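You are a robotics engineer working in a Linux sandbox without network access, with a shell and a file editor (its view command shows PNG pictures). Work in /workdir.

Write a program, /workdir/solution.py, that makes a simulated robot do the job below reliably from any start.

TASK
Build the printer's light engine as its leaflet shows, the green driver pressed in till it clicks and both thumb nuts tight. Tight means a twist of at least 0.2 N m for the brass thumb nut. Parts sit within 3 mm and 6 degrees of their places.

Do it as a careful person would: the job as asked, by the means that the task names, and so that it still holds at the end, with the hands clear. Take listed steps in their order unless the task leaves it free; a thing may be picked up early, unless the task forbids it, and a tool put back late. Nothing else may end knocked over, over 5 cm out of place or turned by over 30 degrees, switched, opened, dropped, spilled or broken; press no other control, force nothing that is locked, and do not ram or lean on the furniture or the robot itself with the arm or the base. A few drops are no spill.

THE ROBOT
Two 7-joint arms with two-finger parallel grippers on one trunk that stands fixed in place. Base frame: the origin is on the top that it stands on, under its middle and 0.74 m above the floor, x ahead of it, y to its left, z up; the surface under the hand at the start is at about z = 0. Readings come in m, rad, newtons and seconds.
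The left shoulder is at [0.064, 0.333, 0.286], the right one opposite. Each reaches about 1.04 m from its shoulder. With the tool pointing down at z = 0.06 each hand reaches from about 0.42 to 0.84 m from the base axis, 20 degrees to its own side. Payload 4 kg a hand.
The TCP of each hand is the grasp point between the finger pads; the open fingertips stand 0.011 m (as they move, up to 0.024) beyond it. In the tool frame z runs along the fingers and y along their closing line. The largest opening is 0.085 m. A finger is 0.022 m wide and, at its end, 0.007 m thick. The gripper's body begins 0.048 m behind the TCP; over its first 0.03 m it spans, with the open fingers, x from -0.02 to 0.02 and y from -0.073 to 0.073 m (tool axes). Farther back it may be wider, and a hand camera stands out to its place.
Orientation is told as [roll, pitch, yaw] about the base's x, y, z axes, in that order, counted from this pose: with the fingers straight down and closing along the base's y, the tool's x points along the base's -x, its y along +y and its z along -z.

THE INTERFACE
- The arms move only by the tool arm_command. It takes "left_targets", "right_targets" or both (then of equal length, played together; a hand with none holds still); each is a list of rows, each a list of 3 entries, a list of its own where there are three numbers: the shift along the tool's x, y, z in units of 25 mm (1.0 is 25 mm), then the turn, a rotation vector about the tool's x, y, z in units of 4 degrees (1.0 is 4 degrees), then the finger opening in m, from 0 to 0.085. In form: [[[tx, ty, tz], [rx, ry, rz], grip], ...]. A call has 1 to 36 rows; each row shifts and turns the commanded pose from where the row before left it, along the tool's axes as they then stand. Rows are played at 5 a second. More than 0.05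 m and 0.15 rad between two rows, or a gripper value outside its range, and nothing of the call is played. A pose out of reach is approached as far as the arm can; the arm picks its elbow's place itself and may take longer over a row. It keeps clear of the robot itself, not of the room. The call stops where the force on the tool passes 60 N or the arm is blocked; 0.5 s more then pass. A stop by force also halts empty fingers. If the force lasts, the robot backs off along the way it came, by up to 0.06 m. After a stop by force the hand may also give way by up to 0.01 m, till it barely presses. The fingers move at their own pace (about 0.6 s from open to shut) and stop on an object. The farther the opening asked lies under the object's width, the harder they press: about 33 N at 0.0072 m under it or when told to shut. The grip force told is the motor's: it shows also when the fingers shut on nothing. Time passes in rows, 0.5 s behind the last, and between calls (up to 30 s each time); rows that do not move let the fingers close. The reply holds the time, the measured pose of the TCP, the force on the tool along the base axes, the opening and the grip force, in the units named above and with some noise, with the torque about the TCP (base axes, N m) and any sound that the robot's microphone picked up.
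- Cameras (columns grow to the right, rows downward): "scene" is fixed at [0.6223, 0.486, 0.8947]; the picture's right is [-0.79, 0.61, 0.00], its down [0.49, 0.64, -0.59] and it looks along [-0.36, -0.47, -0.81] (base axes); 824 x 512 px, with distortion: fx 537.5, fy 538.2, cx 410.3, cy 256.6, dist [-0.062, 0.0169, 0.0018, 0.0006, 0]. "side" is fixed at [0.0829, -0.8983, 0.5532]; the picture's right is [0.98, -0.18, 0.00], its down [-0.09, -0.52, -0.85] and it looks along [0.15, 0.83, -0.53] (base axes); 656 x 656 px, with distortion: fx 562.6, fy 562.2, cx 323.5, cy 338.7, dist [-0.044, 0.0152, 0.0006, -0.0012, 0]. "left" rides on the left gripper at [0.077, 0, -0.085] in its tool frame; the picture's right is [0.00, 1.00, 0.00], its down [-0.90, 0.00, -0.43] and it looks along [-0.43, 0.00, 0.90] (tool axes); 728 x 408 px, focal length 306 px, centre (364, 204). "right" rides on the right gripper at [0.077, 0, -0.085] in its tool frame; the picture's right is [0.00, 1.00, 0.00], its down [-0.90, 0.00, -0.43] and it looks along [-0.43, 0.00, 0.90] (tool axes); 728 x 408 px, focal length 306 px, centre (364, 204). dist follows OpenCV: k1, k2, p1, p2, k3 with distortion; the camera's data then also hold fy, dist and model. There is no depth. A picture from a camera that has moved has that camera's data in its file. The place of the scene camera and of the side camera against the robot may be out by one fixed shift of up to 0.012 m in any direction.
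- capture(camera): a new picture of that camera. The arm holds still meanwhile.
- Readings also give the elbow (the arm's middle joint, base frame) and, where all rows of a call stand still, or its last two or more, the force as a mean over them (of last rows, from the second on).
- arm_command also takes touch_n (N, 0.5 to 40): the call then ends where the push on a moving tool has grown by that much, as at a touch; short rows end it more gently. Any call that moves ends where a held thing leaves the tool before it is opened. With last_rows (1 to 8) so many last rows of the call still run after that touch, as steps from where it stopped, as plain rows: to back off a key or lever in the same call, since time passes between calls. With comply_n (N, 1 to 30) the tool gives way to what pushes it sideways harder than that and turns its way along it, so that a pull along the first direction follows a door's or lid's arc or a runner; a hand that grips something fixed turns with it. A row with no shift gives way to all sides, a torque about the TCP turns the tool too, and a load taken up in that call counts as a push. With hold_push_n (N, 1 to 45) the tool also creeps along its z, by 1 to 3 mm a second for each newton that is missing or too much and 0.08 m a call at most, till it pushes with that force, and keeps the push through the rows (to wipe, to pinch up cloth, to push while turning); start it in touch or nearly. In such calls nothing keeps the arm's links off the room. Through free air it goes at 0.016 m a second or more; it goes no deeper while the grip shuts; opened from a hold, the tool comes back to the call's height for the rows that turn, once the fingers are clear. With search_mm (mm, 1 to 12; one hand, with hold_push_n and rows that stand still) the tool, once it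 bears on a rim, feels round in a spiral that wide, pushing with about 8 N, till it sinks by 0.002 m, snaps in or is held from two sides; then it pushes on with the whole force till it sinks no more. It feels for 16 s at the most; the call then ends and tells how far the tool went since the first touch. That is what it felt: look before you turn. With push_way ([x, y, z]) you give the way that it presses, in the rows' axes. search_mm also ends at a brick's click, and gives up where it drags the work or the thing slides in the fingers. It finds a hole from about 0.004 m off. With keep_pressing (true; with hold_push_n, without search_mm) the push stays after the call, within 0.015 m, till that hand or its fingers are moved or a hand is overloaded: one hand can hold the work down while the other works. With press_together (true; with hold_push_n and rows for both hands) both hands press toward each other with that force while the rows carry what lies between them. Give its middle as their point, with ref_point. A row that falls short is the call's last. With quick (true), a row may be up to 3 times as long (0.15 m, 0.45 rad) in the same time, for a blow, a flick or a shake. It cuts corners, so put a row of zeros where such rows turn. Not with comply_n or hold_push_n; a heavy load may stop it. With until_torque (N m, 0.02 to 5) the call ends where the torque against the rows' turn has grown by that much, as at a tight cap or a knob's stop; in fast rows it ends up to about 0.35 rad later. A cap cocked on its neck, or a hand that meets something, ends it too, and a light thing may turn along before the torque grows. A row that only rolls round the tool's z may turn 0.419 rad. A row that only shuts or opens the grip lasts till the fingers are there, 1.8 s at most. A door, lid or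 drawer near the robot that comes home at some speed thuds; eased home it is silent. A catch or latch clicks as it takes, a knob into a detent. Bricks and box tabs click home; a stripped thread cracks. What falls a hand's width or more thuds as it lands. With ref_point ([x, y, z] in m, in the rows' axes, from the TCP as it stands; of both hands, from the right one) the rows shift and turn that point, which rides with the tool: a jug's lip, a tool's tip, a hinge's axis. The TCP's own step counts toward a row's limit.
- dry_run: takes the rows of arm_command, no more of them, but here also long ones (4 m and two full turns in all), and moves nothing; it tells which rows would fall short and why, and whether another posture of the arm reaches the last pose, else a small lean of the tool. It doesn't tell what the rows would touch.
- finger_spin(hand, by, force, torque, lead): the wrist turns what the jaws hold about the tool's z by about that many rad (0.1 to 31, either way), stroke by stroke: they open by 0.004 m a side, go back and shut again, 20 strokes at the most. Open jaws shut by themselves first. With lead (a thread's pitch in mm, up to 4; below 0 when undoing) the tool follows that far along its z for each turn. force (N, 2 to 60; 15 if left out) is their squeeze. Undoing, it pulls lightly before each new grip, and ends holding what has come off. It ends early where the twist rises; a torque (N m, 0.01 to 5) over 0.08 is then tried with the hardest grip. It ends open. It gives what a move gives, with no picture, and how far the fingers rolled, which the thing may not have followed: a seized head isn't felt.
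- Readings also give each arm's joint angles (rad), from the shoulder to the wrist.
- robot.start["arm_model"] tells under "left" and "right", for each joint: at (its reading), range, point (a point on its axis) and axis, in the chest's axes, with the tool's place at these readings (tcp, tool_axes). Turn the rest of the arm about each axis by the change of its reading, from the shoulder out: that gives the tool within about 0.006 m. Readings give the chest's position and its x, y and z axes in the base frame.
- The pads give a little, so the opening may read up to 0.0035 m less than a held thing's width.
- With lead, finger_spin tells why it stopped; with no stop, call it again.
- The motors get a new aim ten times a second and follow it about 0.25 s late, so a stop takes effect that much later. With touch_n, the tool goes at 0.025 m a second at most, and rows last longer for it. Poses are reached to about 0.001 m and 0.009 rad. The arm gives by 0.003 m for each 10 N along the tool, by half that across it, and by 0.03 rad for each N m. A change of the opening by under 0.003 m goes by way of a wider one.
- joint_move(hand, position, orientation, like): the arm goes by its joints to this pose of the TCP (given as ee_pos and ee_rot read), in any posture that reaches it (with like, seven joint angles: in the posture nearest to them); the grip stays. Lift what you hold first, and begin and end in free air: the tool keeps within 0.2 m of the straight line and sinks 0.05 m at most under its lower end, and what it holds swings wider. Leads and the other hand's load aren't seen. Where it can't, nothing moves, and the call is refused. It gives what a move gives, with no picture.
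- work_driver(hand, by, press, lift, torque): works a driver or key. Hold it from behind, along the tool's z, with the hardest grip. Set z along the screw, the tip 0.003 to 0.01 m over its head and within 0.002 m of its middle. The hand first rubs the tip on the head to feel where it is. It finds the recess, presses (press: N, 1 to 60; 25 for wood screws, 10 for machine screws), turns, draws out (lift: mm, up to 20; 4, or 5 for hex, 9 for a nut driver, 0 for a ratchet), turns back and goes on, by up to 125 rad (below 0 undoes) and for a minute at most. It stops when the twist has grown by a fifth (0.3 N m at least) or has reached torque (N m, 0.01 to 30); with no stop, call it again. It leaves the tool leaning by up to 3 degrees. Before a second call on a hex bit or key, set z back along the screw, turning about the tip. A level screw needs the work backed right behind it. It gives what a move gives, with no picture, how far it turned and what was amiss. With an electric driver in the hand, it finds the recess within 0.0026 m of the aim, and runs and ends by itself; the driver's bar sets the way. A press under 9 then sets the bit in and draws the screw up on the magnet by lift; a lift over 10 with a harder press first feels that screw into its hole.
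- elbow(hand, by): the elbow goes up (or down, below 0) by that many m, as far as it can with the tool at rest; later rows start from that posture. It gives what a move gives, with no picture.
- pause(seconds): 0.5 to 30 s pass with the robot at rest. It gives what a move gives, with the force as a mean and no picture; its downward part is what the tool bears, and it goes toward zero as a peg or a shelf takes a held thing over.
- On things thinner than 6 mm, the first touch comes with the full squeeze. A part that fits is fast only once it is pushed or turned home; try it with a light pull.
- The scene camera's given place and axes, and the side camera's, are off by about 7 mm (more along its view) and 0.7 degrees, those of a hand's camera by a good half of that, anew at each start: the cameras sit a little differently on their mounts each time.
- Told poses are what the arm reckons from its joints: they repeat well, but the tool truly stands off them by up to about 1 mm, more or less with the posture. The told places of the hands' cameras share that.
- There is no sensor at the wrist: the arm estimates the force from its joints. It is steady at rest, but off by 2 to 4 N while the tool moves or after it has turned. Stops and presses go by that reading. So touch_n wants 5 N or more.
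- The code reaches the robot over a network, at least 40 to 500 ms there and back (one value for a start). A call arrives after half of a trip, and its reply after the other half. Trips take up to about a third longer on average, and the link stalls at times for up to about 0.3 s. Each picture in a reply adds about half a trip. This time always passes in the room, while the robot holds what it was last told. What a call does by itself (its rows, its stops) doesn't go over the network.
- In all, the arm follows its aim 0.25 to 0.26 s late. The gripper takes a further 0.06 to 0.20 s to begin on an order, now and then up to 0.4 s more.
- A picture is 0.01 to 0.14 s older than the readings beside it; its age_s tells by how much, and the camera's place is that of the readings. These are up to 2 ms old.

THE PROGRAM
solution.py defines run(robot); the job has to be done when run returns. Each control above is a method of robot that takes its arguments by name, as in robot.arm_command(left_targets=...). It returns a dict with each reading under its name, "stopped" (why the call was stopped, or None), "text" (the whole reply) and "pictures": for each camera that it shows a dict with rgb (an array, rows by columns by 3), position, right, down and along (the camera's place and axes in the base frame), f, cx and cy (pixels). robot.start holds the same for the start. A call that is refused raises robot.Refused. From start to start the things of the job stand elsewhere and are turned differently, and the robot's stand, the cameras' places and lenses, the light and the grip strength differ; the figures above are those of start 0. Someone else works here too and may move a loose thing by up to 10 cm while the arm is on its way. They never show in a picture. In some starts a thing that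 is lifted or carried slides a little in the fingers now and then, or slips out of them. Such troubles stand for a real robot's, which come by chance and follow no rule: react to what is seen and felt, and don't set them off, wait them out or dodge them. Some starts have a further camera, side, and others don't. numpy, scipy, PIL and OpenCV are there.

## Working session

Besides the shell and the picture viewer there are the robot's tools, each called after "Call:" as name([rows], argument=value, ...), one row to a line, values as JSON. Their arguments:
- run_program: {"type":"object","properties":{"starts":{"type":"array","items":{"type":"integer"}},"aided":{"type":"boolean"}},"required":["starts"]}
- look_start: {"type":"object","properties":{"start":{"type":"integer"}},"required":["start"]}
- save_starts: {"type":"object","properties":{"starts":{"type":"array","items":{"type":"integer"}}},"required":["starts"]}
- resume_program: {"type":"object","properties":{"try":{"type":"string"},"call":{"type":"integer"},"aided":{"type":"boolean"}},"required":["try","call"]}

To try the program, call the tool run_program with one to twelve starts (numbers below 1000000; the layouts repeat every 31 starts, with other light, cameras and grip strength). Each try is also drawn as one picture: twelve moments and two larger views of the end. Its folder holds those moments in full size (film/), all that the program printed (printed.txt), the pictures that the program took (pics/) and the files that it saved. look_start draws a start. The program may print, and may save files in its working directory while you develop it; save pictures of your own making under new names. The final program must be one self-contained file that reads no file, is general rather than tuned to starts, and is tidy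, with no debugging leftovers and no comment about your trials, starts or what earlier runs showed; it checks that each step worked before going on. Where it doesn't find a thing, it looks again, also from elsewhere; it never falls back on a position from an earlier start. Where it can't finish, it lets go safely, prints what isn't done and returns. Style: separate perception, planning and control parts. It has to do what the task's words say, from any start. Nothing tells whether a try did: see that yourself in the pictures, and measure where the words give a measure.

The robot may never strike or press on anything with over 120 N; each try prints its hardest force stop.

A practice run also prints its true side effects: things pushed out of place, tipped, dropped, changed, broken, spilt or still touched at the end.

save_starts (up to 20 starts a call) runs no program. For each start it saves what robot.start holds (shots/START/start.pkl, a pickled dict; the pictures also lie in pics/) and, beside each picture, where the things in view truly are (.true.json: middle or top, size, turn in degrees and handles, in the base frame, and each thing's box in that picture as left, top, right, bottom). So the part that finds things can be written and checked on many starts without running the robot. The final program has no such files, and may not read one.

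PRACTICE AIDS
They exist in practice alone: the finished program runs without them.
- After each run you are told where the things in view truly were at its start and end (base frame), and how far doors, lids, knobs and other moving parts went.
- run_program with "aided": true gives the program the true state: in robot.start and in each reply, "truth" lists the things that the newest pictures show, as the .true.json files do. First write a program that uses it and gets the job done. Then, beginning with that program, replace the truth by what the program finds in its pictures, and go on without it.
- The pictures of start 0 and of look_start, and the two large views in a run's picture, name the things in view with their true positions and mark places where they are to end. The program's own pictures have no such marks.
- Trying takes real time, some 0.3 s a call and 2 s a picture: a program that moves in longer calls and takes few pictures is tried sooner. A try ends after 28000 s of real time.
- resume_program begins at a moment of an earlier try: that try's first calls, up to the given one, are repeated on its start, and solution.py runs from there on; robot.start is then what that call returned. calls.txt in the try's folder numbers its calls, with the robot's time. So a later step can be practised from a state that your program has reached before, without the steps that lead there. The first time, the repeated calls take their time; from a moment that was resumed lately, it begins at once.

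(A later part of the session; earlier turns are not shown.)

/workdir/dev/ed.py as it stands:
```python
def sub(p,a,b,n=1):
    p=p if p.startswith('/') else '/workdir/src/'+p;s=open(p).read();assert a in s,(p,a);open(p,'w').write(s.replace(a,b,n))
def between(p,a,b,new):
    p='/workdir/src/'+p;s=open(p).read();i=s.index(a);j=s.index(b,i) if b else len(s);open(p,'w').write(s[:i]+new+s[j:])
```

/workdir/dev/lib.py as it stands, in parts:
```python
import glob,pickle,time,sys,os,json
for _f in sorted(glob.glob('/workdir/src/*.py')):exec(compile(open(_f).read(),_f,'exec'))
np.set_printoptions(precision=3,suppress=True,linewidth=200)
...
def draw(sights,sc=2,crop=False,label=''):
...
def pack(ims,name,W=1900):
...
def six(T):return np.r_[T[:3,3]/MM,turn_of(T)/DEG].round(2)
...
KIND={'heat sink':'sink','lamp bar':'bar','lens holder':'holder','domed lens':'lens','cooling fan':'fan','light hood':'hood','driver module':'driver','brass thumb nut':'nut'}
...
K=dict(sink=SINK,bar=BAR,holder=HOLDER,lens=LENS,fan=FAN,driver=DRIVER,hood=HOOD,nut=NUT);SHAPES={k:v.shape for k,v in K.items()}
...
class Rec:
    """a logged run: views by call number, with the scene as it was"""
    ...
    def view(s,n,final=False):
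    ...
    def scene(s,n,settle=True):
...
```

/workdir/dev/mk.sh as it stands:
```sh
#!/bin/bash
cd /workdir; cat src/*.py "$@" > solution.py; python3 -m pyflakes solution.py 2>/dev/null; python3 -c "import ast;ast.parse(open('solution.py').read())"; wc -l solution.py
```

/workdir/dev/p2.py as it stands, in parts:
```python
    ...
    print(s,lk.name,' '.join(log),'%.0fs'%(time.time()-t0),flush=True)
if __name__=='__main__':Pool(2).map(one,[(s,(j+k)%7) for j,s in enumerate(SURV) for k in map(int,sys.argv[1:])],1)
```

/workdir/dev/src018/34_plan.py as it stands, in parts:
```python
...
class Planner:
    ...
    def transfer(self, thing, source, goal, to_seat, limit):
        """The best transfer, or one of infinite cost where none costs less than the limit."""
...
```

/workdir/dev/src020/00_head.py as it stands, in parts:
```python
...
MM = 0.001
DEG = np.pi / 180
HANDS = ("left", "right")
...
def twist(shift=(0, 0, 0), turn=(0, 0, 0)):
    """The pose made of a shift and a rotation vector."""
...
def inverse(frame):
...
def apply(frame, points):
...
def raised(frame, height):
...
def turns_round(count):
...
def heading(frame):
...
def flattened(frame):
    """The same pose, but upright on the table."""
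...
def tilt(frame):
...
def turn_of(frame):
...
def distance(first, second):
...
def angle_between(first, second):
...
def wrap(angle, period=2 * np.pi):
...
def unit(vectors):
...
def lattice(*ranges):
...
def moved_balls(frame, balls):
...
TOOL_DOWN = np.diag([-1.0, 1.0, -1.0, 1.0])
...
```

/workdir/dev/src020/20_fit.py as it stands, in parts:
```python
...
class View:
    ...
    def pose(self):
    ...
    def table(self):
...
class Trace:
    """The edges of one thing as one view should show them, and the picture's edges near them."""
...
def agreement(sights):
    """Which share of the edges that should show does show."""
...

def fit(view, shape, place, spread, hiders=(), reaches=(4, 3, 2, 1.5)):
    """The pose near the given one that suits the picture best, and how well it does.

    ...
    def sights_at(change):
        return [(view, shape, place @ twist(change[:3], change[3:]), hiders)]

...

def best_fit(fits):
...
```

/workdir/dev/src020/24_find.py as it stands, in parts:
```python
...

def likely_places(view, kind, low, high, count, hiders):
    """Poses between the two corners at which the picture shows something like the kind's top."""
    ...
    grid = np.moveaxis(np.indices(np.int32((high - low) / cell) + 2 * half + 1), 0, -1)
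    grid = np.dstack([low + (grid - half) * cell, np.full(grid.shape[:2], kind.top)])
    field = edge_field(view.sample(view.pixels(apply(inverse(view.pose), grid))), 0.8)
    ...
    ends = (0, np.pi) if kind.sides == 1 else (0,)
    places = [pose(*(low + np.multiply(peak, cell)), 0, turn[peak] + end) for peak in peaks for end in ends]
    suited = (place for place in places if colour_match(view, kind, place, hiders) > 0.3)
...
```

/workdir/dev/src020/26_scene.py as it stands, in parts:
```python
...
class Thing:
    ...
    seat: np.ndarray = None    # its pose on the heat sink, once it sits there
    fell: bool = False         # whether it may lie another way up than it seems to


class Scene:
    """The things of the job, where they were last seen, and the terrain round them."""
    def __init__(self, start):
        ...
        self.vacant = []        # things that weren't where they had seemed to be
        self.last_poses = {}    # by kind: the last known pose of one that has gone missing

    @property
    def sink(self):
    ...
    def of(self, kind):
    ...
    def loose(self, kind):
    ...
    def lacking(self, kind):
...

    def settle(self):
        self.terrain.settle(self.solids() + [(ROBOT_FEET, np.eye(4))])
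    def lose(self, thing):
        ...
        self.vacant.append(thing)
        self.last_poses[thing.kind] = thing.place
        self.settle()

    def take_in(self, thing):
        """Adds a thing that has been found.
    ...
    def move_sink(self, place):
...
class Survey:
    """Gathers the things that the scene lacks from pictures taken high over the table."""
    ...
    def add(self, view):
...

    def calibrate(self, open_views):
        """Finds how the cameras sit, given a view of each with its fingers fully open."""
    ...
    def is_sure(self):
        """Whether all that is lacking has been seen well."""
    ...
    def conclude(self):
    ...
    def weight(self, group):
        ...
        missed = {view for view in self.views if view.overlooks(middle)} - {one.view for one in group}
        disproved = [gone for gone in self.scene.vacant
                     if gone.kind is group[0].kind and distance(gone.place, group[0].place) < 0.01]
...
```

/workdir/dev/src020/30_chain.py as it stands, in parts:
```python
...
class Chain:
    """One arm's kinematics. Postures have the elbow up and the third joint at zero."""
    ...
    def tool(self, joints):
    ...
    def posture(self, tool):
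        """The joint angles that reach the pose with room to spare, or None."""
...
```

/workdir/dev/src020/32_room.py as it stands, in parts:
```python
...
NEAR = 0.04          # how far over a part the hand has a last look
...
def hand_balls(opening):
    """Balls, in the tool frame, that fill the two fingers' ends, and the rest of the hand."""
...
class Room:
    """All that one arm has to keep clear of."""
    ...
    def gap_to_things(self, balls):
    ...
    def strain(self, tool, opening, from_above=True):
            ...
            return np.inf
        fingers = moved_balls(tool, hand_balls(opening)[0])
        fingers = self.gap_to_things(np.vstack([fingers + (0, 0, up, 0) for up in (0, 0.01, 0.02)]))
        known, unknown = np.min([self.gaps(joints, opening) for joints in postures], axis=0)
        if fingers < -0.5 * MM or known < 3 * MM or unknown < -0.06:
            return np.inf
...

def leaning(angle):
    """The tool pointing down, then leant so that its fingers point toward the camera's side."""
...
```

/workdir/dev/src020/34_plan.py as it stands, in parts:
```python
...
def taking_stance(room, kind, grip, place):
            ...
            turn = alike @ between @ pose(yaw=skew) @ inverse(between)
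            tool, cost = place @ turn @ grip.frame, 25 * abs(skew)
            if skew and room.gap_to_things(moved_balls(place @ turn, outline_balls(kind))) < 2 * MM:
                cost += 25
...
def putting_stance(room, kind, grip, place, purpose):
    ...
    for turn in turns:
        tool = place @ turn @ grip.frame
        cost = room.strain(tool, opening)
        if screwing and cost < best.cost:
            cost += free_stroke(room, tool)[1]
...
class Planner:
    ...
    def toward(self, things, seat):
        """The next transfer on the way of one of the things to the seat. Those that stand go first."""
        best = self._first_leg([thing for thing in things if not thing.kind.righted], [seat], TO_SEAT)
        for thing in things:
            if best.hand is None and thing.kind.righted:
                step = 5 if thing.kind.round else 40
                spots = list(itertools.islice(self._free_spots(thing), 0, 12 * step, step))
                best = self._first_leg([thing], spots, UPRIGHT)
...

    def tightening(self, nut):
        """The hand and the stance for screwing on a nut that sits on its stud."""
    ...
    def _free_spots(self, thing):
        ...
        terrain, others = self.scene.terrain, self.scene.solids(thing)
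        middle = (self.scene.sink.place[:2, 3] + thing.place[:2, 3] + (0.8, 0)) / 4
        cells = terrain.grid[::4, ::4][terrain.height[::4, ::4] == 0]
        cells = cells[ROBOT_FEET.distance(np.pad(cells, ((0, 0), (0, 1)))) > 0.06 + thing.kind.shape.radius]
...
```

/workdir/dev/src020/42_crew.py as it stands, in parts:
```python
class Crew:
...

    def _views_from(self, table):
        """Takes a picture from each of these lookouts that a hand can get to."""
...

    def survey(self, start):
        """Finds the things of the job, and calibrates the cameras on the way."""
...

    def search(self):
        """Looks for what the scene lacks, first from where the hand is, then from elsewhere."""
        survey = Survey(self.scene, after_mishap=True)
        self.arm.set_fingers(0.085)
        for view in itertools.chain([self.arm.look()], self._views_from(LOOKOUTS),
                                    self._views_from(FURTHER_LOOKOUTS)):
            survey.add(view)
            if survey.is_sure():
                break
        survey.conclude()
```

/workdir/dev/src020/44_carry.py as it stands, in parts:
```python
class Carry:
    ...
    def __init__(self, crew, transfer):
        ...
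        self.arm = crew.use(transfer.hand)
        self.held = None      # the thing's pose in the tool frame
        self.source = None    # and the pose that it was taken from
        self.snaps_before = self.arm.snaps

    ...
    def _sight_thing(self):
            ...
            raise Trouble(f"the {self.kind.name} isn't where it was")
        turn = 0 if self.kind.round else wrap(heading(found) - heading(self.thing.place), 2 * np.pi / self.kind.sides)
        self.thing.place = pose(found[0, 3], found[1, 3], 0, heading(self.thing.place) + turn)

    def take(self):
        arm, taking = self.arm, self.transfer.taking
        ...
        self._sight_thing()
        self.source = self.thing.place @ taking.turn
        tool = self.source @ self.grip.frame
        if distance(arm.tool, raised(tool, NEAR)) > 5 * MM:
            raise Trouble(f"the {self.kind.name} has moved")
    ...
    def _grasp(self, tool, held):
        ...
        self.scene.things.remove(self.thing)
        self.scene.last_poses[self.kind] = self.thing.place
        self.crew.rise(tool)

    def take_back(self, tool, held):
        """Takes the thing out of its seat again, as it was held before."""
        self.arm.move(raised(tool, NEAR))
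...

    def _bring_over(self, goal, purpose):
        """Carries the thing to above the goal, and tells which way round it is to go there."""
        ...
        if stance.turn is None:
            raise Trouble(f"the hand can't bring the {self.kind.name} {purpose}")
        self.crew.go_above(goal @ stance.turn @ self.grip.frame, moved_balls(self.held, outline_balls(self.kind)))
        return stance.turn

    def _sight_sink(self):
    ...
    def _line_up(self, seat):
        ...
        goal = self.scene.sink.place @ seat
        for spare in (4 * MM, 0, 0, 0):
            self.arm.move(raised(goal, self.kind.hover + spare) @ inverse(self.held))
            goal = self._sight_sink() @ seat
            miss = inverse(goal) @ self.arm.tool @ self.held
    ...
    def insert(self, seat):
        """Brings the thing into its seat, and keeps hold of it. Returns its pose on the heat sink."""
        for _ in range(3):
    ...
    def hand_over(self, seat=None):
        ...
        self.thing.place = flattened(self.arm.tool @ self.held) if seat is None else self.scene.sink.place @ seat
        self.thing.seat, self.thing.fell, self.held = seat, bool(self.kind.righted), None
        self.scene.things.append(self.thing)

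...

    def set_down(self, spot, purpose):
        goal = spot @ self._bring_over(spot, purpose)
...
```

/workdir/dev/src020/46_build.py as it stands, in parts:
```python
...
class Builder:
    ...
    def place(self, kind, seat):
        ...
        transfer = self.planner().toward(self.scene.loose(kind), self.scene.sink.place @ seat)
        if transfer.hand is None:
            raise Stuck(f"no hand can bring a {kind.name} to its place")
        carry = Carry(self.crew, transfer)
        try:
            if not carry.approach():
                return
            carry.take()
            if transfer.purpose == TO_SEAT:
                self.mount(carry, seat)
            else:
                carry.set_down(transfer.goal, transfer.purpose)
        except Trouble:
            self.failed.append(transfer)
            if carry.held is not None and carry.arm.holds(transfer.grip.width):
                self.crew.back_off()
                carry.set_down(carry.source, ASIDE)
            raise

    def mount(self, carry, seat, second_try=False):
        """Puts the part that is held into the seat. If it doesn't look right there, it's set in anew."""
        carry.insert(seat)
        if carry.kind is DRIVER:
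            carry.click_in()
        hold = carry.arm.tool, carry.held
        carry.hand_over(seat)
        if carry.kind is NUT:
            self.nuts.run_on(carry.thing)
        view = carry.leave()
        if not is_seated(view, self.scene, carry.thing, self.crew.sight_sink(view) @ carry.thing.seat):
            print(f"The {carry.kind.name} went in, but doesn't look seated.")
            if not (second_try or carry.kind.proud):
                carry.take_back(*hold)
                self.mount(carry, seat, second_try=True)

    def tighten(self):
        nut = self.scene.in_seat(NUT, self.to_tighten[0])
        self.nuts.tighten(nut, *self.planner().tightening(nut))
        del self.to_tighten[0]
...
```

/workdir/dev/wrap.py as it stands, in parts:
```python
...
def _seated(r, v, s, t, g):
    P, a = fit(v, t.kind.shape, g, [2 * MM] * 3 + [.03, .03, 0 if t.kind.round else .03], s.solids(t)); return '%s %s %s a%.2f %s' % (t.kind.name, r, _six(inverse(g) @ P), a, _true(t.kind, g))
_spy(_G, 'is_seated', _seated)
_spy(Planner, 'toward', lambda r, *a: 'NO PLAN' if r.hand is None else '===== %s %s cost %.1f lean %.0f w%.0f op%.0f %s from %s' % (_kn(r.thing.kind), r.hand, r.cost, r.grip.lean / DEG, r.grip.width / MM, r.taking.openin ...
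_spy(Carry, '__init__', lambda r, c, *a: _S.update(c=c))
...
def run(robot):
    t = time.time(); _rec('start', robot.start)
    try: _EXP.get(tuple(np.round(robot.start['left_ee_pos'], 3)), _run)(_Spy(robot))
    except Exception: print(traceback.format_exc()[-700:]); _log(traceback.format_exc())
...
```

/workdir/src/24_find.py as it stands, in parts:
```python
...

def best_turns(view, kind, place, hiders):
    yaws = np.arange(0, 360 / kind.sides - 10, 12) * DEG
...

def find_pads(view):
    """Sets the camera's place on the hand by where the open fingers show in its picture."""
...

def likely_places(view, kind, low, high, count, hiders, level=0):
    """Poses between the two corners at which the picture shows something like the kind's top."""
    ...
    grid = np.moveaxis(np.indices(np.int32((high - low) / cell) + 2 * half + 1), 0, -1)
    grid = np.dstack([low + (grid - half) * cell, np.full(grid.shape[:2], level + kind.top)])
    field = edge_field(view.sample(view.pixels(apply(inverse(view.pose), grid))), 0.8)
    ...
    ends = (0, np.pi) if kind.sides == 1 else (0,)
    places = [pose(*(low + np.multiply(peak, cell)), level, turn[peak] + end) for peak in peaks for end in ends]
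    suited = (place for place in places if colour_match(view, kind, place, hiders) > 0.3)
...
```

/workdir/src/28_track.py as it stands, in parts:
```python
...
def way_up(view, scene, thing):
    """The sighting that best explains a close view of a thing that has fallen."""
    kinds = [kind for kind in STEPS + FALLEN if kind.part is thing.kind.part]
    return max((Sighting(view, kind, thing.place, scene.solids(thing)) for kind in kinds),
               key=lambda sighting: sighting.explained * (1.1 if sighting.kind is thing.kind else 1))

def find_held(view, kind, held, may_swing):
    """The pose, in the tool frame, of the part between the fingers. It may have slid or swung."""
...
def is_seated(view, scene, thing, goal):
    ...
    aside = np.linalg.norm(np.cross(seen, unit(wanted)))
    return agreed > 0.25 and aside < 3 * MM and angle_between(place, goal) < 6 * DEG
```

```bash
cd /workdir/dev && cp src020/24_find.py ../src/24_find.py && python3 - <<'E'
from ed import *
import re
sub('20_fit.py','def fit(view, shape','def fit(views, shape')
sub('20_fit.py','suits the picture best, and how','suits the pictures best, and how')
sub('20_fit.py','twist(change[:3], change[3:]), hiders)]','twist(change[:3], change[3:]), hiders) for view in views]')
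for f in ('24_find.py','28_track.py'):
    p='/workdir/src/'+f;s=open(p).read();open(p,'w').write(re.sub(r'\bfit\(view,','fit([view],',s))
between('24_find.py','def best_turns(','def find_pads','''def best_guesses(views, kind, places, shifts, hiders):
    """Those few of the poses that, with the best of the shifts, bring the edges best onto the pictures'."""
    found = []
    for place in places:
        merits = sum(shift_merits(view, kind.shape, place, shifts, hiders) for view in views)
        shifted = twist(shifts[merits.argmax()]) @ place
        found.append((shifted, merits.max() * colour_match(views[0], kind, shifted, hiders)))
    return [shifted for shifted, _ in sorted(found, key=lambda one: -one[1])[:3]]


def best_turns(view, kind, place, hiders):
    steps, yaws = np.linspace(-9 * MM, 9 * MM, 13), np.arange(0, 360 / kind.sides - 10, 12) * DEG
    return best_guesses([view], kind, [place @ pose(yaw=yaw) for yaw in yaws], lattice(steps, steps, [0]), hiders)


def best_leans(views, kind, place, hiders):
    """A few poses near this one, leaning any way, and nearer to the first camera or farther from it."""
    middle = place @ pose(z=kind.middle)
    steps, ray = np.linspace(-7.5 * MM, 7.5 * MM, 11), unit(middle[:3, 3] - views[0].pose[:3, 3])
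    shifts = lattice(steps, steps, 2 * steps) @ [(1, 0, 0), (0, 1, 0), ray]
    angles = np.clip(6 * MM / np.abs(kind.shape.points[:, 1::-1]).max(axis=0), 0.1, 0.3)
    places = [middle @ twist(turn=lean) @ pose(z=-kind.middle)
              for lean in lattice(*np.outer(angles, range(-2, 3)), [0])]
    return best_guesses(views, kind, places, shifts, hiders)


''')
sub('24_find.py','def likely_places(view, kind, low, high, count, hiders):','def likely_places(view, kind, low, high, count, hiders, level=0):')
sub('24_find.py','np.full(grid.shape[:2], kind.top)])','np.full(grid.shape[:2], level + kind.top)])')
sub('24_find.py','np.multiply(peak, cell)), 0, turn','np.multiply(peak, cell)), level, turn')
sub('28_track.py','def find_held(','''def leaning_finds(views, scene, part, spot):
    """What may be a part that has fallen on or against other things near this spot, and how surely."""
    solids = scene.solids()

    def is_beside(kind, place):
        middle = apply(place, [(0, 0, kind.middle)])
        return 2 * MM < min(shape.distance(apply(inverse(where), middle)) for shape, where in solids) < kind.shape.radius

    for first, kind, level in itertools.product(views[:2], ways_up(part), (0.01, 0.035, 0.06)):
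        ordered = sorted(views, key=lambda view: view is not first)
        spread = [5 * MM] * 3 + [0.15, 0.15, 0 if kind.round else 0.15]
        guesses = likely_places(first, kind, spot - 0.15, spot + 0.15, 10, solids, level)
        for guess in [guess for guess in guesses if is_beside(kind, guess)][:4]:
            guess = best_turns(first, kind, guess, solids)[0] if kind.righted else guess
            place, agreed = best_fit(fit(views, kind.shape, start, spread, solids, (6, 4, 3, 2, 1.5))
                                     for start in best_leans(ordered, kind, guess, solids))
            if is_beside(kind, place):
                colour = np.mean([colour_match(view, kind, place, solids) for view in views])
                share = np.mean([Trace(view, kind.shape, place, solids, 1).share for view in views])
                yield Thing(kind, place), agreed * colour * min(share / 0.8, 1) * (1 - 0.2 * tilt(place) ** 2)


def find_held(''')
sub('28_track.py','''    kinds = [kind for kind in STEPS + FALLEN if kind.part is thing.kind.part]
    return max((Sighting(view, kind, thing.place, scene.solids(thing)) for kind in kinds),''','''    return max((Sighting(view, kind, thing.place, scene.solids(thing)) for kind in ways_up(thing.kind.part)),''')
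open('/workdir/src/15_things.py','a').write('''

def ways_up(part):
    return [kind for kind in STEPS + FALLEN if kind.part is part]
''')
E
cat > k1.py <<'E'
from lib import *
from multiprocessing import Pool
cv2.setNumThreads(1)
def job(a):
    run,ns,key=a;R=Rec(run);V=[R.view(n) for n in ns];v=V[0];S=R.scene(ns[0],False);part=K[key];t=time.time()
    out=sorted(leaning_finds(V,S,part,v.tool[:2,3]),key=lambda s:-s[1]);kept=[]
    mid=lambda s:apply(s[0].place,(0,0,s[0].kind.middle))
    for s in out:
        if all(np.linalg.norm(mid(s)-mid(o))>.02 for o in kept):kept.append(s)
    T=[t for t in v.truth if KIND.get(t['name'])==key];msg='%s %s %s %dc %.0fs:'%(run,ns,key,len(out),time.time()-t)
    for s in kept[:6 if key=='lens' else 3]:
        t=min(T,key=lambda t:np.linalg.norm(t['centre']-mid(s)));e=np.linalg.norm(t['centre']-mid(s))/MM;k=s[0].kind
        msg+=' [%.2f k%s t%.0f'%(s[1],FALLEN.index(k) if k.righted else '-',tilt(s[0].place)/DEG)+('/%d e%.0f]'%(t['tilt'],e) if e<25 else ' X]')
    return msg,draw([(v,s[0].kind.shape,s[0].place,S.solids()) for s in kept[:3]],1,crop=True)
if __name__=='__main__':
    J=[('020_start7',n,k) for k in ('lens','nut','fan') for n in ((326,343,351),(339,355,351))]+[('020_start10',(136,141),'bar'),('020_start10',(153,101),'hood')]
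    I=[]
    for m,im in Pool(2).imap(job,J):print(m,flush=True);I.append(im)
    pack(I,'a',1200)
E
export OMP_NUM_THREADS=1 OPENBLAS_NUM_THREADS=1; time python3 k1.py
```

```text
020_start7 (326, 343, 351) lens 42c 41s: [0.71 k- t36/36 e3] [0.64 k- t47/47 e3] [0.22 k3 t35 X] [0.21 k3 t52 X] [0.16 k4 t29 X] [0.15 k4 t35 X]
020_start7 (339, 355, 351) lens 35c 42s: [0.68 k- t47/47 e3] [0.66 k- t36/36 e3] [0.18 k- t35 X] [0.15 k3 t28 X] [0.14 k3 t56 X] [0.12 k3 t34 X]
020_start7 (326, 343, 351) nut 49c 46s: [0.68 k5 t4/90 e4] [0.63 k6 t42/135 e1] [0.39 k5 t36/90 e20]
020_start7 (339, 355, 351) nut 39c 37s: [0.59 k5 t34/90 e3] [0.58 k- t45/135 e3] [0.24 k- t6 X]
020_start7 (326, 343, 351) fan 36c 29s: [0.44 k- t9/168 e6] [0.39 k- t20 X] [0.34 k- t18 X]
020_start7 (339, 355, 351) fan 35c 31s: [0.42 k- t4/168 e7] [0.35 k- t2 X] [0.32 k0 t14 X]
020_start10 (136, 141) bar 16c 15s: [0.50 k- t7/6 e2] [0.37 k- t7 X] [0.31 k- t20 X]
020_start10 (153, 101) hood 24c 47s: [0.78 k- t2/2 e0] [0.45 k- t2/2 e24] [0.37 k- t2 X]
real	2m46.114s
user	4m43.007s
sys	0m4.392s
```

View /workdir/v/a.png

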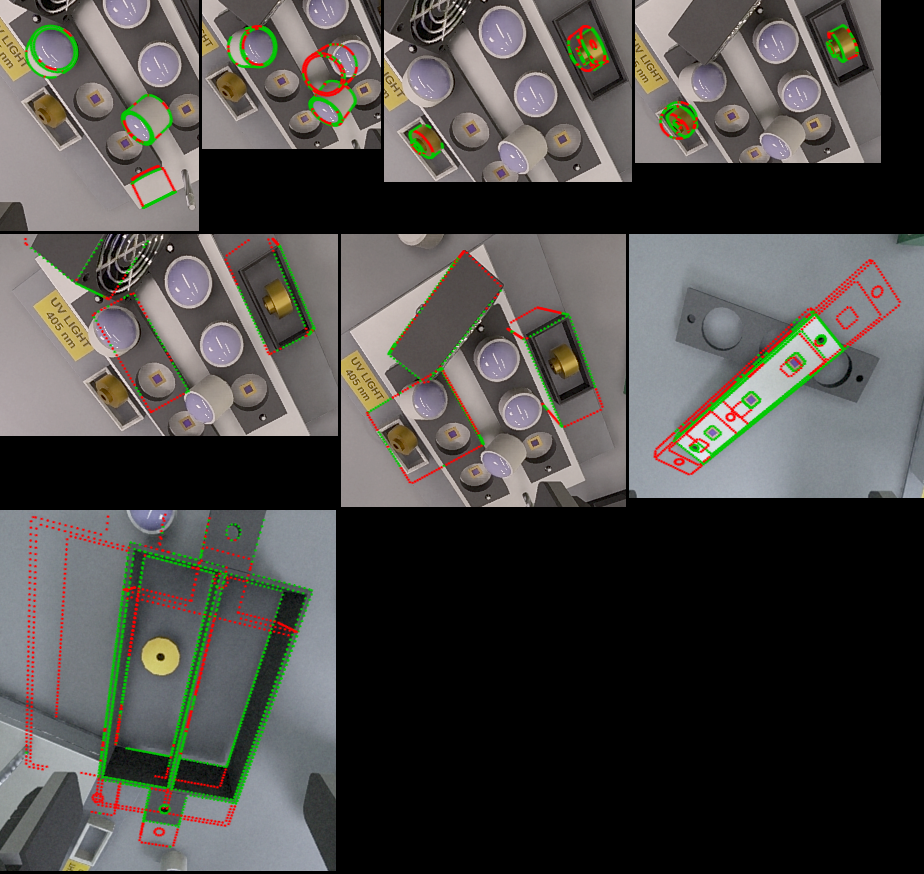

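```bash
cd /workdir/dev && python3 - <<'E'
from ed import *
between('28_track.py','def leaning_finds(','def find_held(','''def leaning_guesses(view, scene, kind, spot):
    """Rough poses near a spot at which something like this kind may lie on or against known things."""
    for level in (0.01, 0.035, 0.06):
        places = likely_places(view, kind, spot - 0.15, spot + 0.15, 10, scene.solids(), level)
        beside = [place for place in places
                  if 2 * MM < scene.gap(apply(place, [(0, 0, kind.middle)])) < kind.shape.radius]
        for place in beside[:4]:
            yield best_turns(view, kind, place, scene.solids())[0] if kind.righted else place


def find_leaning(views, scene, part, spot):
    """The part as it lies on or against other things near this spot, or None."""
    solids, best = scene.solids(), (None, 0.33)
    for first, kind in itertools.product(views[:2], ways_up(part)):
        ordered = sorted(views, key=lambda view: view is not first)
        spread = [5 * MM] * 3 + [0.15, 0.15, 0 if kind.round else 0.15]
        for guess in leaning_guesses(first, scene, kind, spot):
            place, agreed = best_fit(fit(views, kind.shape, start, spread, solids, (6, 4, 3, 2, 1.5))
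                                     for start in best_leans(ordered, kind, guess, solids))
            thing = Thing(kind, place, leans=True)
            colour = np.mean([colour_match(view, kind, place, solids) for view in views])
            share = np.mean([Trace(view, kind.shape, place, solids, 1).share for view in views])
            doubt = 1 + 0.2 * tilt(place) ** 2 + 0.3 * scene.times_disproved(thing)
            if scene.could_bear(thing):
                best = best_fit([best, (thing, agreed * colour * min(share / 0.8, 1) / doubt)])
    return best[0]


''')
sub('28_track.py','return agreed > 0.25 and aside','return agreed > 0.35 and aside')
sub('26_scene.py','''than it seems to
''','''than it seems to
    leans: bool = False        # whether it lies on or against other things
''')
sub('26_scene.py','''    def settle(self):''','''    def gap(self, points):
        """How near the points come to the known things."""
        return min(shape.distance(apply(inverse(place), points)).min() for shape, place in self.solids())

    def could_bear(self, thing):
        """Whether a new thing would touch known ones, without being inside them or the table."""
        points = apply(thing.place, thing.kind.shape.points)
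        return (points[:, 2].min() > -5 * MM and -7 * MM < self.gap(points) < 0.015
                and self.gap(apply(thing.place, [(0, 0, thing.kind.middle)])) > MM)

    def times_disproved(self, thing):
        return sum(gone.kind is thing.kind and distance(gone.place, thing.place) < 0.01 for gone in self.vacant)

    def settle(self):''')
between('26_scene.py','        disproved = [gone','','''        evidence = sum(one.sureness ** 4 for one in group) - 0.035 * len(missed)
        before = self.scene.last_poses.get(group[0].kind.part)
        far = before is not None and distance(before, group[0].place) > 0.5
        return evidence / (1 + far + 2 * self.scene.times_disproved(group[0]))
''')
sub('32_room.py','''        fingers = moved_balls(tool, hand_balls(opening)[0])
        fingers = self.gap_to_things(np.vstack([fingers + (0, 0, up, 0) for up in (0, 0.01, 0.02)]))
''','''        ends = moved_balls(tool, hand_balls(opening)[0])
        fingers = self.gap_to_things(np.vstack([ends + (0, 0, up, 0) for up in (0, 0.01, 0.02)]))
''')
sub('32_room.py','if fingers < -0.5 * MM or known','if min(fingers, *(ends[:, 2] - ends[:, 3])) < -0.5 * MM or known')
sub('32_room.py','def leaning(angle):','''def close_lookouts(room, spot):
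    """Postures from which the camera looks at a spot closely: from either side and from above."""
    rows = [[pose(*spot) @ turn @ pose(0.035, side, 0.18) @ TOOL_DOWN for side in (0.09, -0.09, 0)]
            for turn in turns_round(8)]
    return max(([room.chain.posture(tool) for tool in row if room.strain(tool, 0.085, from_above=False) < 8]
                for row in rows), key=len)


def leaning(angle):''')
sub('34_plan.py','''            tool, cost = place @ turn @ grip.frame, 25 * abs(skew)
''','''            tool = place @ turn @ grip.frame
            cost = 25 * abs(skew) + (tool[2, 1] / 0.15) ** 2 + 8 * tilt(place) * (1 + tool[2, 2])
''')
sub('34_plan.py','''to the seat. Those that stand go first."""
''','''to the seat.

        Those that lie on other things go first, then those that stand.
        """
        things = [thing for thing in things if thing.leans] or things
''')
sub('34_plan.py','''    def tightening(self''','''    def resting_spot(self, transfer):
        """Where the hand best sets its thing down again, if the transfer can't be finished."""
        thing, room = transfer.thing, self.rooms(transfer.hand)
        spots = itertools.islice(self._free_spots(thing), 0, 150, 3)
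        return min([flattened(thing.place), *spots], key=lambda spot: (
            putting_stance(room, thing.kind, transfer.grip, spot, ASIDE).cost + 30 * (distance(spot, thing.place) < 0.1)))

    def tightening(self''')
between('42_crew.py','    def search(self):','','''    def search(self):
        """Looks for what the scene lacks, first from where the hand is, then from elsewhere."""
        survey, last_stop = Survey(self.scene, after_mishap=True), self.arm.tool
        self.arm.set_fingers(0.085)
        if not survey.add_till_sure(itertools.chain([self.arm.look()], self._views_from(LOOKOUTS))):
            if any(self._inspect(kind, last_stop) for kind in STEPS if self.scene.lacking(kind)):
                return
            survey.add_till_sure(self._views_from(FURTHER_LOOKOUTS))
        survey.conclude()

    def _inspect(self, kind, last_stop):
        """Looks closely where a part may have fallen on other things. Tells whether it was found."""
        for spot in self.scene.landing_spots(kind, last_stop):
            postures = {hand: close_lookouts(self.room(hand, once_parked=True), spot) for hand in HANDS}
            arm = self.use(max(HANDS, key=lambda hand: len(postures[hand]) + 0.5 * (hand == self.arm.hand)))
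            views = list(self._views_at(postures[arm.hand], 0))
            thing = find_leaning(views, self.scene, kind, spot) if len(views) > 1 else None
            if thing:
                self.scene.things.append(thing)
                self.scene.settle()
                return True
        return False
''')
between('42_crew.py','    def _views_from(','    def survey(','''    def _views_at(self, postures, least_gap):
        """Takes a picture in each of these postures that the working hand can get to."""
        for joints in postures:
            room, opening = self.room(self.arm.hand), round(self.arm.width, 3)
            roomy = min(room.gaps(joints, opening, hand_balls(opening)[0])) > least_gap
            route = roomy and room.route(self.arm.joints, joints, opening)
            if route:
                self.arm.follow(route)
                yield self.arm.look()

    def _views_from(self, table):
        for hand in sorted(HANDS, key=lambda hand: hand != self.arm.hand):
            yield from self._views_at(lookouts(self.use(hand).chain, table), 0.02)

''')
sub('26_scene.py','''    def calibrate(self''','''    def add_till_sure(self, views):
        for view in views:
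            self.add(view)
            if self.is_sure():
                return True
        return False

    def calibrate(self''')
sub('26_scene.py','''    def take_in(self''','''    def landing_spots(self, kind, last_stop):
        """Where a missing part may have come down, if the hand got as far as this pose with it."""
        spots = []
        if kind in self.last_poses:
            way = np.linspace(last_stop[:2, 3], self.last_poses[kind][:2, 3], 8)
            for spot in [sink.place[:2, 3] for sink in self.of(SINK)] + list(way):
                if all(np.linalg.norm(spot - other) > 0.13 for other in spots):
                    spots.append(spot)
        return sorted(spots, key=lambda spot: np.linalg.norm(spot - last_stop[:2, 3]))

    def take_in(self''')
sub('26_scene.py','''        self.last_poses[thing.kind] = thing.place''','''        self.last_poses[thing.kind.part] = thing.place''')
sub('44_carry.py','self.scene.last_poses[self.kind] =','self.scene.last_poses[self.kind.part] =')
sub('44_carry.py','''        self.held = None      # the thing's pose in the tool frame
        self.source = None    # and the pose that it was taken from
''','''        self.held = None    # the thing's pose in the tool frame
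''')
sub('44_carry.py','''        self.source = self.thing.place @ taking.turn
        tool = self.source @ self.grip.frame
''','''        tool = self.thing.place @ taking.turn @ self.grip.frame
''')
between('44_carry.py','        turn = 0 if self.kind.round else','    def take(','''        self.thing.move_to(found)

''')
sub('26_scene.py','''against other things
''','''against other things

    def move_to(self, found):
        """Takes over a pose that a picture shows, but stays the same way round."""
        self.leans = self.leans and distance(found, self.place) < 0.012
        turn = 0 if self.kind.round else wrap(heading(found) - heading(self.place), 2 * np.pi / self.kind.sides)
        self.place = found if self.leans else pose(*found[:2, 3], 0, heading(self.place) + turn)
''')
sub('44_carry.py','''        self.crew.rise(tool)

    def take_back''','''        self.crew.rise(tool)
        self._look()

    def take_back''')
sub('44_carry.py','''    def _bring_over(''','''    def _has_swung(self, goal):
        """Whether the thing has turned in the fingers by more than the hand can make up for at this goal."""
        swing = angle_between(self.held, inverse(self.grip.frame))
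        strain = self.crew.room(self.arm.hand).strain(goal @ inverse(self.held), self.grip.width, from_above=False)
        return swing > (20 if np.isfinite(strain) else 8) * DEG

    def _check_hold(self, goal):
        if self._has_swung(goal):
            raise Trouble(f"the {self.kind.name} has turned in the fingers")

    def _bring_over(''')
sub('44_carry.py','''{purpose}")
''','''{purpose}")
        if purpose == TO_SEAT:
            self._check_hold(goal @ stance.turn)
''')
sub('44_carry.py','''(4 * MM, 0, 0, 0):
''','''(4 * MM, 0, 0, 0):
            self._check_hold(goal)
''')
sub('44_carry.py',''' Returns its pose on the heat sink."""''','"""')
sub('44_carry.py','''        self.thing.seat, self.thing.fell, self.held = seat, bool(self.kind.righted), None
''','''        self.thing.seat, self.thing.fell, self.thing.leans = seat, bool(self.kind.righted), False
        self.held = None
''')
between('44_carry.py','    def set_down(','','''    def _lower(self, goal):
        self.arm.move(raised(goal, NEAR) @ inverse(self.held))
        self._look()
        self.arm.move(raised(goal, 0.008) @ inverse(self.held))
        self.arm.feel(raised(goal, -2 * MM) @ inverse(self.held))

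    def _tip_back(self, goal):
        """Sets the low end of a thing that has swung on the table, and lowers the rest about that."""
        tool, points = goal @ self.grip.frame, self.kind.shape.points
        swung, tips = tool @ self.held, apply(tool, (0, 0, fingertip(self.grip.width)))
        low = points[apply(swung, points)[:, 2].argmin()]
        lever = apply(inverse(swung), tips) - low
        way = [twist(apply(goal @ twist(low, share * turn_of(inverse(goal) @ swung)), lever) - tips) @ tool
               for share in np.linspace(1, 0, 4)]
        self.arm.move(raised(way[0], 0.01))
        self.arm.feel(way[-1], 8 * MM, by_way_of=way[:-1])
        self.held = inverse(self.arm.tool) @ goal

    def set_down(self, spot, purpose):
        goal = spot @ self._bring_over(spot, purpose)
        self._look()
        if self._has_swung(goal):
            self._tip_back(goal)
        else:
            self._lower(goal)
        if purpose == UPRIGHT:
            self.thing.kind, self.held = self.kind.righted, self.held @ self.kind.lying
        self.hand_over()
        self.leave()
''')
sub('46_build.py','carry.set_down(carry.source, ASIDE)','carry.set_down(self.planner().resting_spot(transfer), ASIDE)')
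E
./mk.sh && python3 fake.py 3 2>&1 | tail -2 | cut -c1-200
```

```text
2199 solution.py
113/0.20 113/0.20 113/0.20 113/0.20 113/0.20 112/0.20 112/0.20 112/0.20 112/0.20 112/0.20 112/0.20 112/0.20 112/0.20 111/0.20 111/0.20 111/0.20 111/0.20 111/0.20 111/0.20 111/0.20 111/0.20 110/0.20 11
418 calls 21s
```

```bash
cd /workdir/dev && python3 - <<'E'
from ed import *
sub('44_carry.py','self.scene.last_poses[self.kind.part] =','self.scene.last_poses[self.kind] =')
sub('26_scene.py','''        self.last_poses[thing.kind.part] = thing.place
''','''        if not (thing.fell or thing.leans):
            self.last_poses[thing.kind] = thing.place
''')
sub('26_scene.py','''has gone missing
''','''has gone missing
        self.slips = {}         # and, if it slipped, how far the hand had come by then
''')
between('26_scene.py','    def landing_spots(','    def take_in(','''    def landing_spots(self, kind):
        """Where a missing part may have come down, the likeliest first."""
        if kind not in self.last_poses:
            return []
        start, end = self.last_poses[kind][:2, 3], self.slips.get(kind, self.last_poses[kind])[:2, 3]
        spots = [sink.place[:2, 3] for sink in self.of(SINK)]
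        for spot in np.linspace(end, start, 8):
            if all(np.linalg.norm(spot - other) > 0.12 for other in spots):
                spots.append(spot)
        return sorted(spots, key=lambda spot: np.linalg.norm(spot - end))

''')
sub('42_crew.py','survey, last_stop = Survey(self.scene, after_mishap=True), self.arm.tool','survey = Survey(self.scene, after_mishap=True)')
sub('42_crew.py',', last_stop)',')',9)
sub('34_plan.py','''        middle = (self.scene.sink.place[:2, 3] + thing.place[:2, 3] + (0.8, 0)) / 4
''','''        middle = (np.mean([one.place[:2, 3] for one in [thing] + self.scene.of(SINK)], axis=0) + (0.4, 0)) / 2
''')
between('46_build.py','        if transfer.hand is None:','    def mount(','''        if transfer.hand is None:
            self.doubt(kind)
            return
        carry = Carry(self.crew, transfer)
        try:
            if not carry.approach():
                return
            carry.take()
            if transfer.purpose == TO_SEAT:
                self.mount(carry, seat)
            else:
                carry.set_down(transfer.goal, transfer.purpose)
        except Trouble:
            self.break_off(carry)
            raise

    def doubt(self, kind):
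        """No hand can bring a part of this kind. Those that have fallen may have been seen wrongly."""
        fallen = [thing for thing in self.scene.loose(kind)
                  if (thing.fell or thing.leans) and not self.scene.times_disproved(thing)]
        if not fallen:
            raise Stuck(f"no hand can bring a {kind.name} to its place")
        for thing in fallen:
            self.scene.lose(thing)

    def break_off(self, carry):
        """Ends a transfer that has failed. A thing that is still in the hand is set down."""
        self.failed.append(carry.transfer)
        if carry.held is None:
            return
        if carry.arm.holds(carry.grip.width):
            self.crew.back_off()
            carry.set_down(self.planner().resting_spot(carry.transfer), ASIDE)
        else:
            self.scene.slips[carry.kind.part] = carry.arm.tool

''')
sub('/workdir/dev/wrap.py','P, a = fit(v,','P, a = fit([v],')
sub('/workdir/dev/wrap.py',"_spy(Planner, 'toward'","""_spy(_G, 'find_leaning', lambda r, V, s, k, spot: '%s n%d ' % (spot, len(V)) + ('NOTHING' if r is None else '%s %s tilt%.0f a%.2f %s' % (_kn(r.kind), _six(r.place), tilt(r.place) / DEG, agreement([(v, r.kind.shape, r.place, s.solids()) for v in V]), _true(r.kind, r.place))))
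_spy(Planner, 'toward'""")
sub('/workdir/dev/wrap.py',"_EXP.get(tuple(np.round(robot.start['left_ee_pos'], 3)), _run)","_EXP.get(tuple(np.round(robot.start['left_ee_pos'], 3)), _EXP.get('all', _run))")
E
cat > x10.py <<'E'

_CAP = 2400
def _mishaps(robot):
    rng = np.random.default_rng(int(robot.start['pictures']['left']['rgb'].sum()) // 1000)
    todo = {k for k, p in zip(STEPS, (.25, .35, .8, .35, .35, .35, .5)) if rng.random() < p}
    extra = {['swing', 'sink', 'back'][rng.integers(3)]}
    print('EXP', [k.name.split()[-1] for k in STEPS if k in todo], extra)
    over, grasp, seated = Carry._bring_over, Carry._grasp, _G['is_seated']
    def bring(c, goal, purpose):
        r = over(c, goal, purpose)
        if purpose == TO_SEAT and c.kind in todo and (c.kind is not LENS or rng.random() < .5):
            todo.discard(c.kind); back = unit((c.thing.place - c.arm.tool)[:3, 3] * (1, 1, 0))
            c.arm.move(twist(back * rng.uniform(0, .07)) @ c.arm.tool); print('DROP', c.kind.name); _log('    DROP !!!!!'); c.arm.set_fingers(c.grip.width + .012); c.arm.set_fingers(c.grip.width + .012)
        return r
    def gr(c, tool, held):
        if 'swing' in extra and c.kind in (BAR, HOLDER) and c.thing.seat is None and not c.thing.leans:
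            tip = tool @ pose(z=fingertip(c.grip.width)); room = c.crew.room(c.arm.hand, c.thing)
            t2 = raised(tip @ twist(turn=(0, 42 * DEG, 0)) @ inverse(tip) @ tool, .008)
            if room.strain(t2, c.arm.opening) < 15:
                extra.clear(); c.arm.move(raised(t2, NEAR)); rise = c.crew.rise
                c.crew.rise = lambda t: (c.arm.move(raised(t2, .1)), c.arm.move(room.above(tool)))
                try: return grasp(c, t2, held)
                finally: del c.crew.rise
        return grasp(c, tool, held)
    def st(v, s, t, g):
        r = seated(v, s, t, g)
        if 'sink' in extra and rng.random() < .3:
            extra.clear(); a = rng.uniform(0, 6.3); s.move_sink(s.sink.place @ pose(.07 * np.cos(a), .07 * np.sin(a), 0, .05)); _log('    SINK SHIFT !!!!!')
        if 'back' in extra and rng.random() < .25 and not t.kind.proud: return False
        return r
    Carry._bring_over, Carry._grasp, _G['is_seated'] = bring, gr, st
    _run(robot)
_EXP['all'] = _mishaps
E
python3 fake.py 3 3 2>&1 | tail -1 | cut -c1-200; ./mk.sh dev/wrap.py dev/x10.py; python3 - <<'E'
from lib import *
R=Rec('020_start7');V=[R.view(n) for n in (326,343,351)];S=R.scene(326)
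for k in (LENS,FAN):
    t=time.time();r=find_leaning(V,S,k,S.sink.place[:2,3]);print(r and (r.kind.name,six(r.place),tilt(r.place)/DEG),time.time()-t)
    S.things.append(r)
ch={h:Chain(R.start,h) for h in HANDS}
rooms=lambda h,*lo:Room(ch[h],S.terrain,S.solids(*lo),arm_balls(ch[HANDS[h=='left']],parking(np.zeros(7))))
for k in (LENS,FAN):
    P=Planner(S,rooms,'left',[]);t=time.time();tr=P.toward(S.loose(k),S.sink.place@k.seats[-1]);print(tr.hand,tr.cost,tr.grip and tr.grip.lean/DEG,tr.purpose,time.time()-t)
    if tr.hand:print(six(P.resting_spot(tr)),time.time()-t)
print([len(close_lookouts(rooms(h),S.sink.place[:2,3])) for h in HANDS])
E
```

```text
442 calls 26s
2325 solution.py
('lens', array([266.98, 183.18,  49.48,  -1.67,  36.12,   0.52]), np.float64(36.161180185322515)) 44.82444167137146
None 27.77947998046875Traceback (most recent call last):
  File "<stdin>", line 9, in <module>
  File "/workdir/src/26_scene.py", line 43, in loose
    return [thing for thing in self.of(kind) if thing.seat is None]
                               ~~~~~~~^^^^^^
  File "/workdir/src/26_scene.py", line 40, in of
    return [thing for thing in self.things if thing.kind.part is kind]
                                              ^^^^^^^^^^
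AttributeError: 'NoneType' object has no attribute 'kind'
```

```bash
cd /workdir/dev && python3 - <<'E'
from lib import *
import lib
R=Rec('020_start7');V=[R.view(n) for n in (339,343,355)];S=R.scene(326)
cb=Scene.could_bear;C=[t for t in V[0].truth if 'fan' in t['name']][0]['centre']
def spy(s,t):
    m=apply(t.place,[(0,0,t.kind.middle)]);a=agreement([(v,t.kind.shape,t.place,s.solids()) for v in V])
    if t.kind.part is FAN and a>.33:print(t.kind is FAN,'e%.0f a%.2f gap %.1f mid %.1f tilt %.0f'%(np.linalg.norm(m-C)/MM,a,s.gap(apply(t.place,t.kind.shape.points))/MM,s.gap(m)/MM,tilt(t.place)/DEG),[round(colour_match(v,t.kind,t.place,s.solids()),2) for v in V])
    return cb(s,t)
Scene.could_bear=spy
for k in (LENS,FAN):
    t=time.time();r=find_leaning(V,S,k,S.sink.place[:2,3]);print(r and (r.kind.name,six(r.place),tilt(r.place)/DEG),time.time()-t)
    if r:S.things.append(r)
ch={h:Chain(R.start,h) for h in HANDS}
rooms=lambda h,*lo:Room(ch[h],S.terrain,S.solids(*lo),arm_balls(ch[HANDS[h=='left']],parking(np.zeros(7))))
for k in (LENS,FAN):
    P=Planner(S,rooms,'left',[]);t=time.time();tr=P.toward(S.loose(k),S.sink.place@k.seats[-1]);print(tr.hand,tr.cost,tr.grip and tr.grip.lean/DEG,tr.purpose,time.time()-t)
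    if tr.hand:print(six(P.resting_spot(tr)),time.time()-t)
print([len(close_lookouts(rooms(h),S.sink.place[:2,3])) for h in HANDS])
E
```

```text
('lens', array([267.17, 183.49,  49.92,  -2.38,  36.3 ,  -4.92]), np.float64(36.363524572837996)) 41.15858864784241
True e101 a0.45 gap -9.6 mid 8.7 tilt 42 [np.float64(1.0), np.float64(1.0), np.float64(1.0)]
True e96 a0.38 gap -10.2 mid 4.5 tilt 23 [np.float64(0.0), np.float64(0.0), np.float64(1.0)]
True e106 a0.40 gap -13.6 mid 0.4 tilt 12 [np.float64(1.0), np.float64(0.0), np.float64(1.0)]
True e113 a0.38 gap 3.4 mid 22.6 tilt 18 [np.float64(1.0), np.float64(1.0), np.float64(1.0)]
True e7 a0.49 gap -2.2 mid 8.5 tilt 10 [np.float64(1.0), np.float64(1.0), np.float64(1.0)]
True e99 a0.36 gap 3.2 mid 21.7 tilt 21 [np.float64(1.0), np.float64(1.0), np.float64(1.0)]
True e84 a0.36 gap -10.2 mid 23.2 tilt 28 [np.float64(1.0), np.float64(1.0), np.float64(1.0)]
False e65 a0.35 gap -8.3 mid 9.4 tilt 14 [np.float64(1.0), np.float64(1.0), np.float64(1.0)]
False e244 a0.66 gap 3.9 mid 18.4 tilt 4 [np.float64(1.0), np.float64(1.0), np.float64(1.0)]
True e100 a0.50 gap -2.8 mid 10.6 tilt 2 [np.float64(1.0), np.float64(1.0), np.float64(1.0)]
True e88 a0.53 gap -16.6 mid -2.1 tilt 20 [np.float64(1.0), np.float64(1.0), np.float64(1.0)]
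True e94 a0.36 gap -16.8 mid -0.9 tilt 23 [np.float64(1.0), np.float64(0.96), np.float64(1.0)]
False e67 a0.34 gap -10.0 mid 3.7 tilt 36 [np.float64(0.14), np.float64(1.0), np.float64(1.0)]
('fan', array([304.47, 223.26,  50.26,  -2.09,   9.94,  21.13]), np.float64(10.102605916936366)) 31.09224247932434
left 21.808669407867598 44.0 to a handier spot 3.0630130767822266
[ 580. -380.    0.    0.    0.    0.] 4.253439664840698
left 3.2880364907736226 0.0 into its seat 0.17172455787658691
[ 500. -220.    0.    0.    0.   45.] 0.5541672706604004
[3, 3]
```

```bash
cd /workdir/dev && python3 - <<'E'
from ed import *
between('34_plan.py','        thing, room = transfer.thing','    def tightening(','''        def cost(spot):
            away = distance(spot, thing.place)
            return putting_stance(room, thing.kind, transfer.grip, spot, ASIDE).cost + 5 * away + 30 * (away < 0.1)

        thing, room = transfer.thing, self.rooms(transfer.hand)
        return min([flattened(thing.place), *itertools.islice(self._free_spots(thing), 0, 75, 3)], key=cost)

''')
E
./mk.sh dev/wrap.py dev/x10.py
```

```text
2327 solution.py
```

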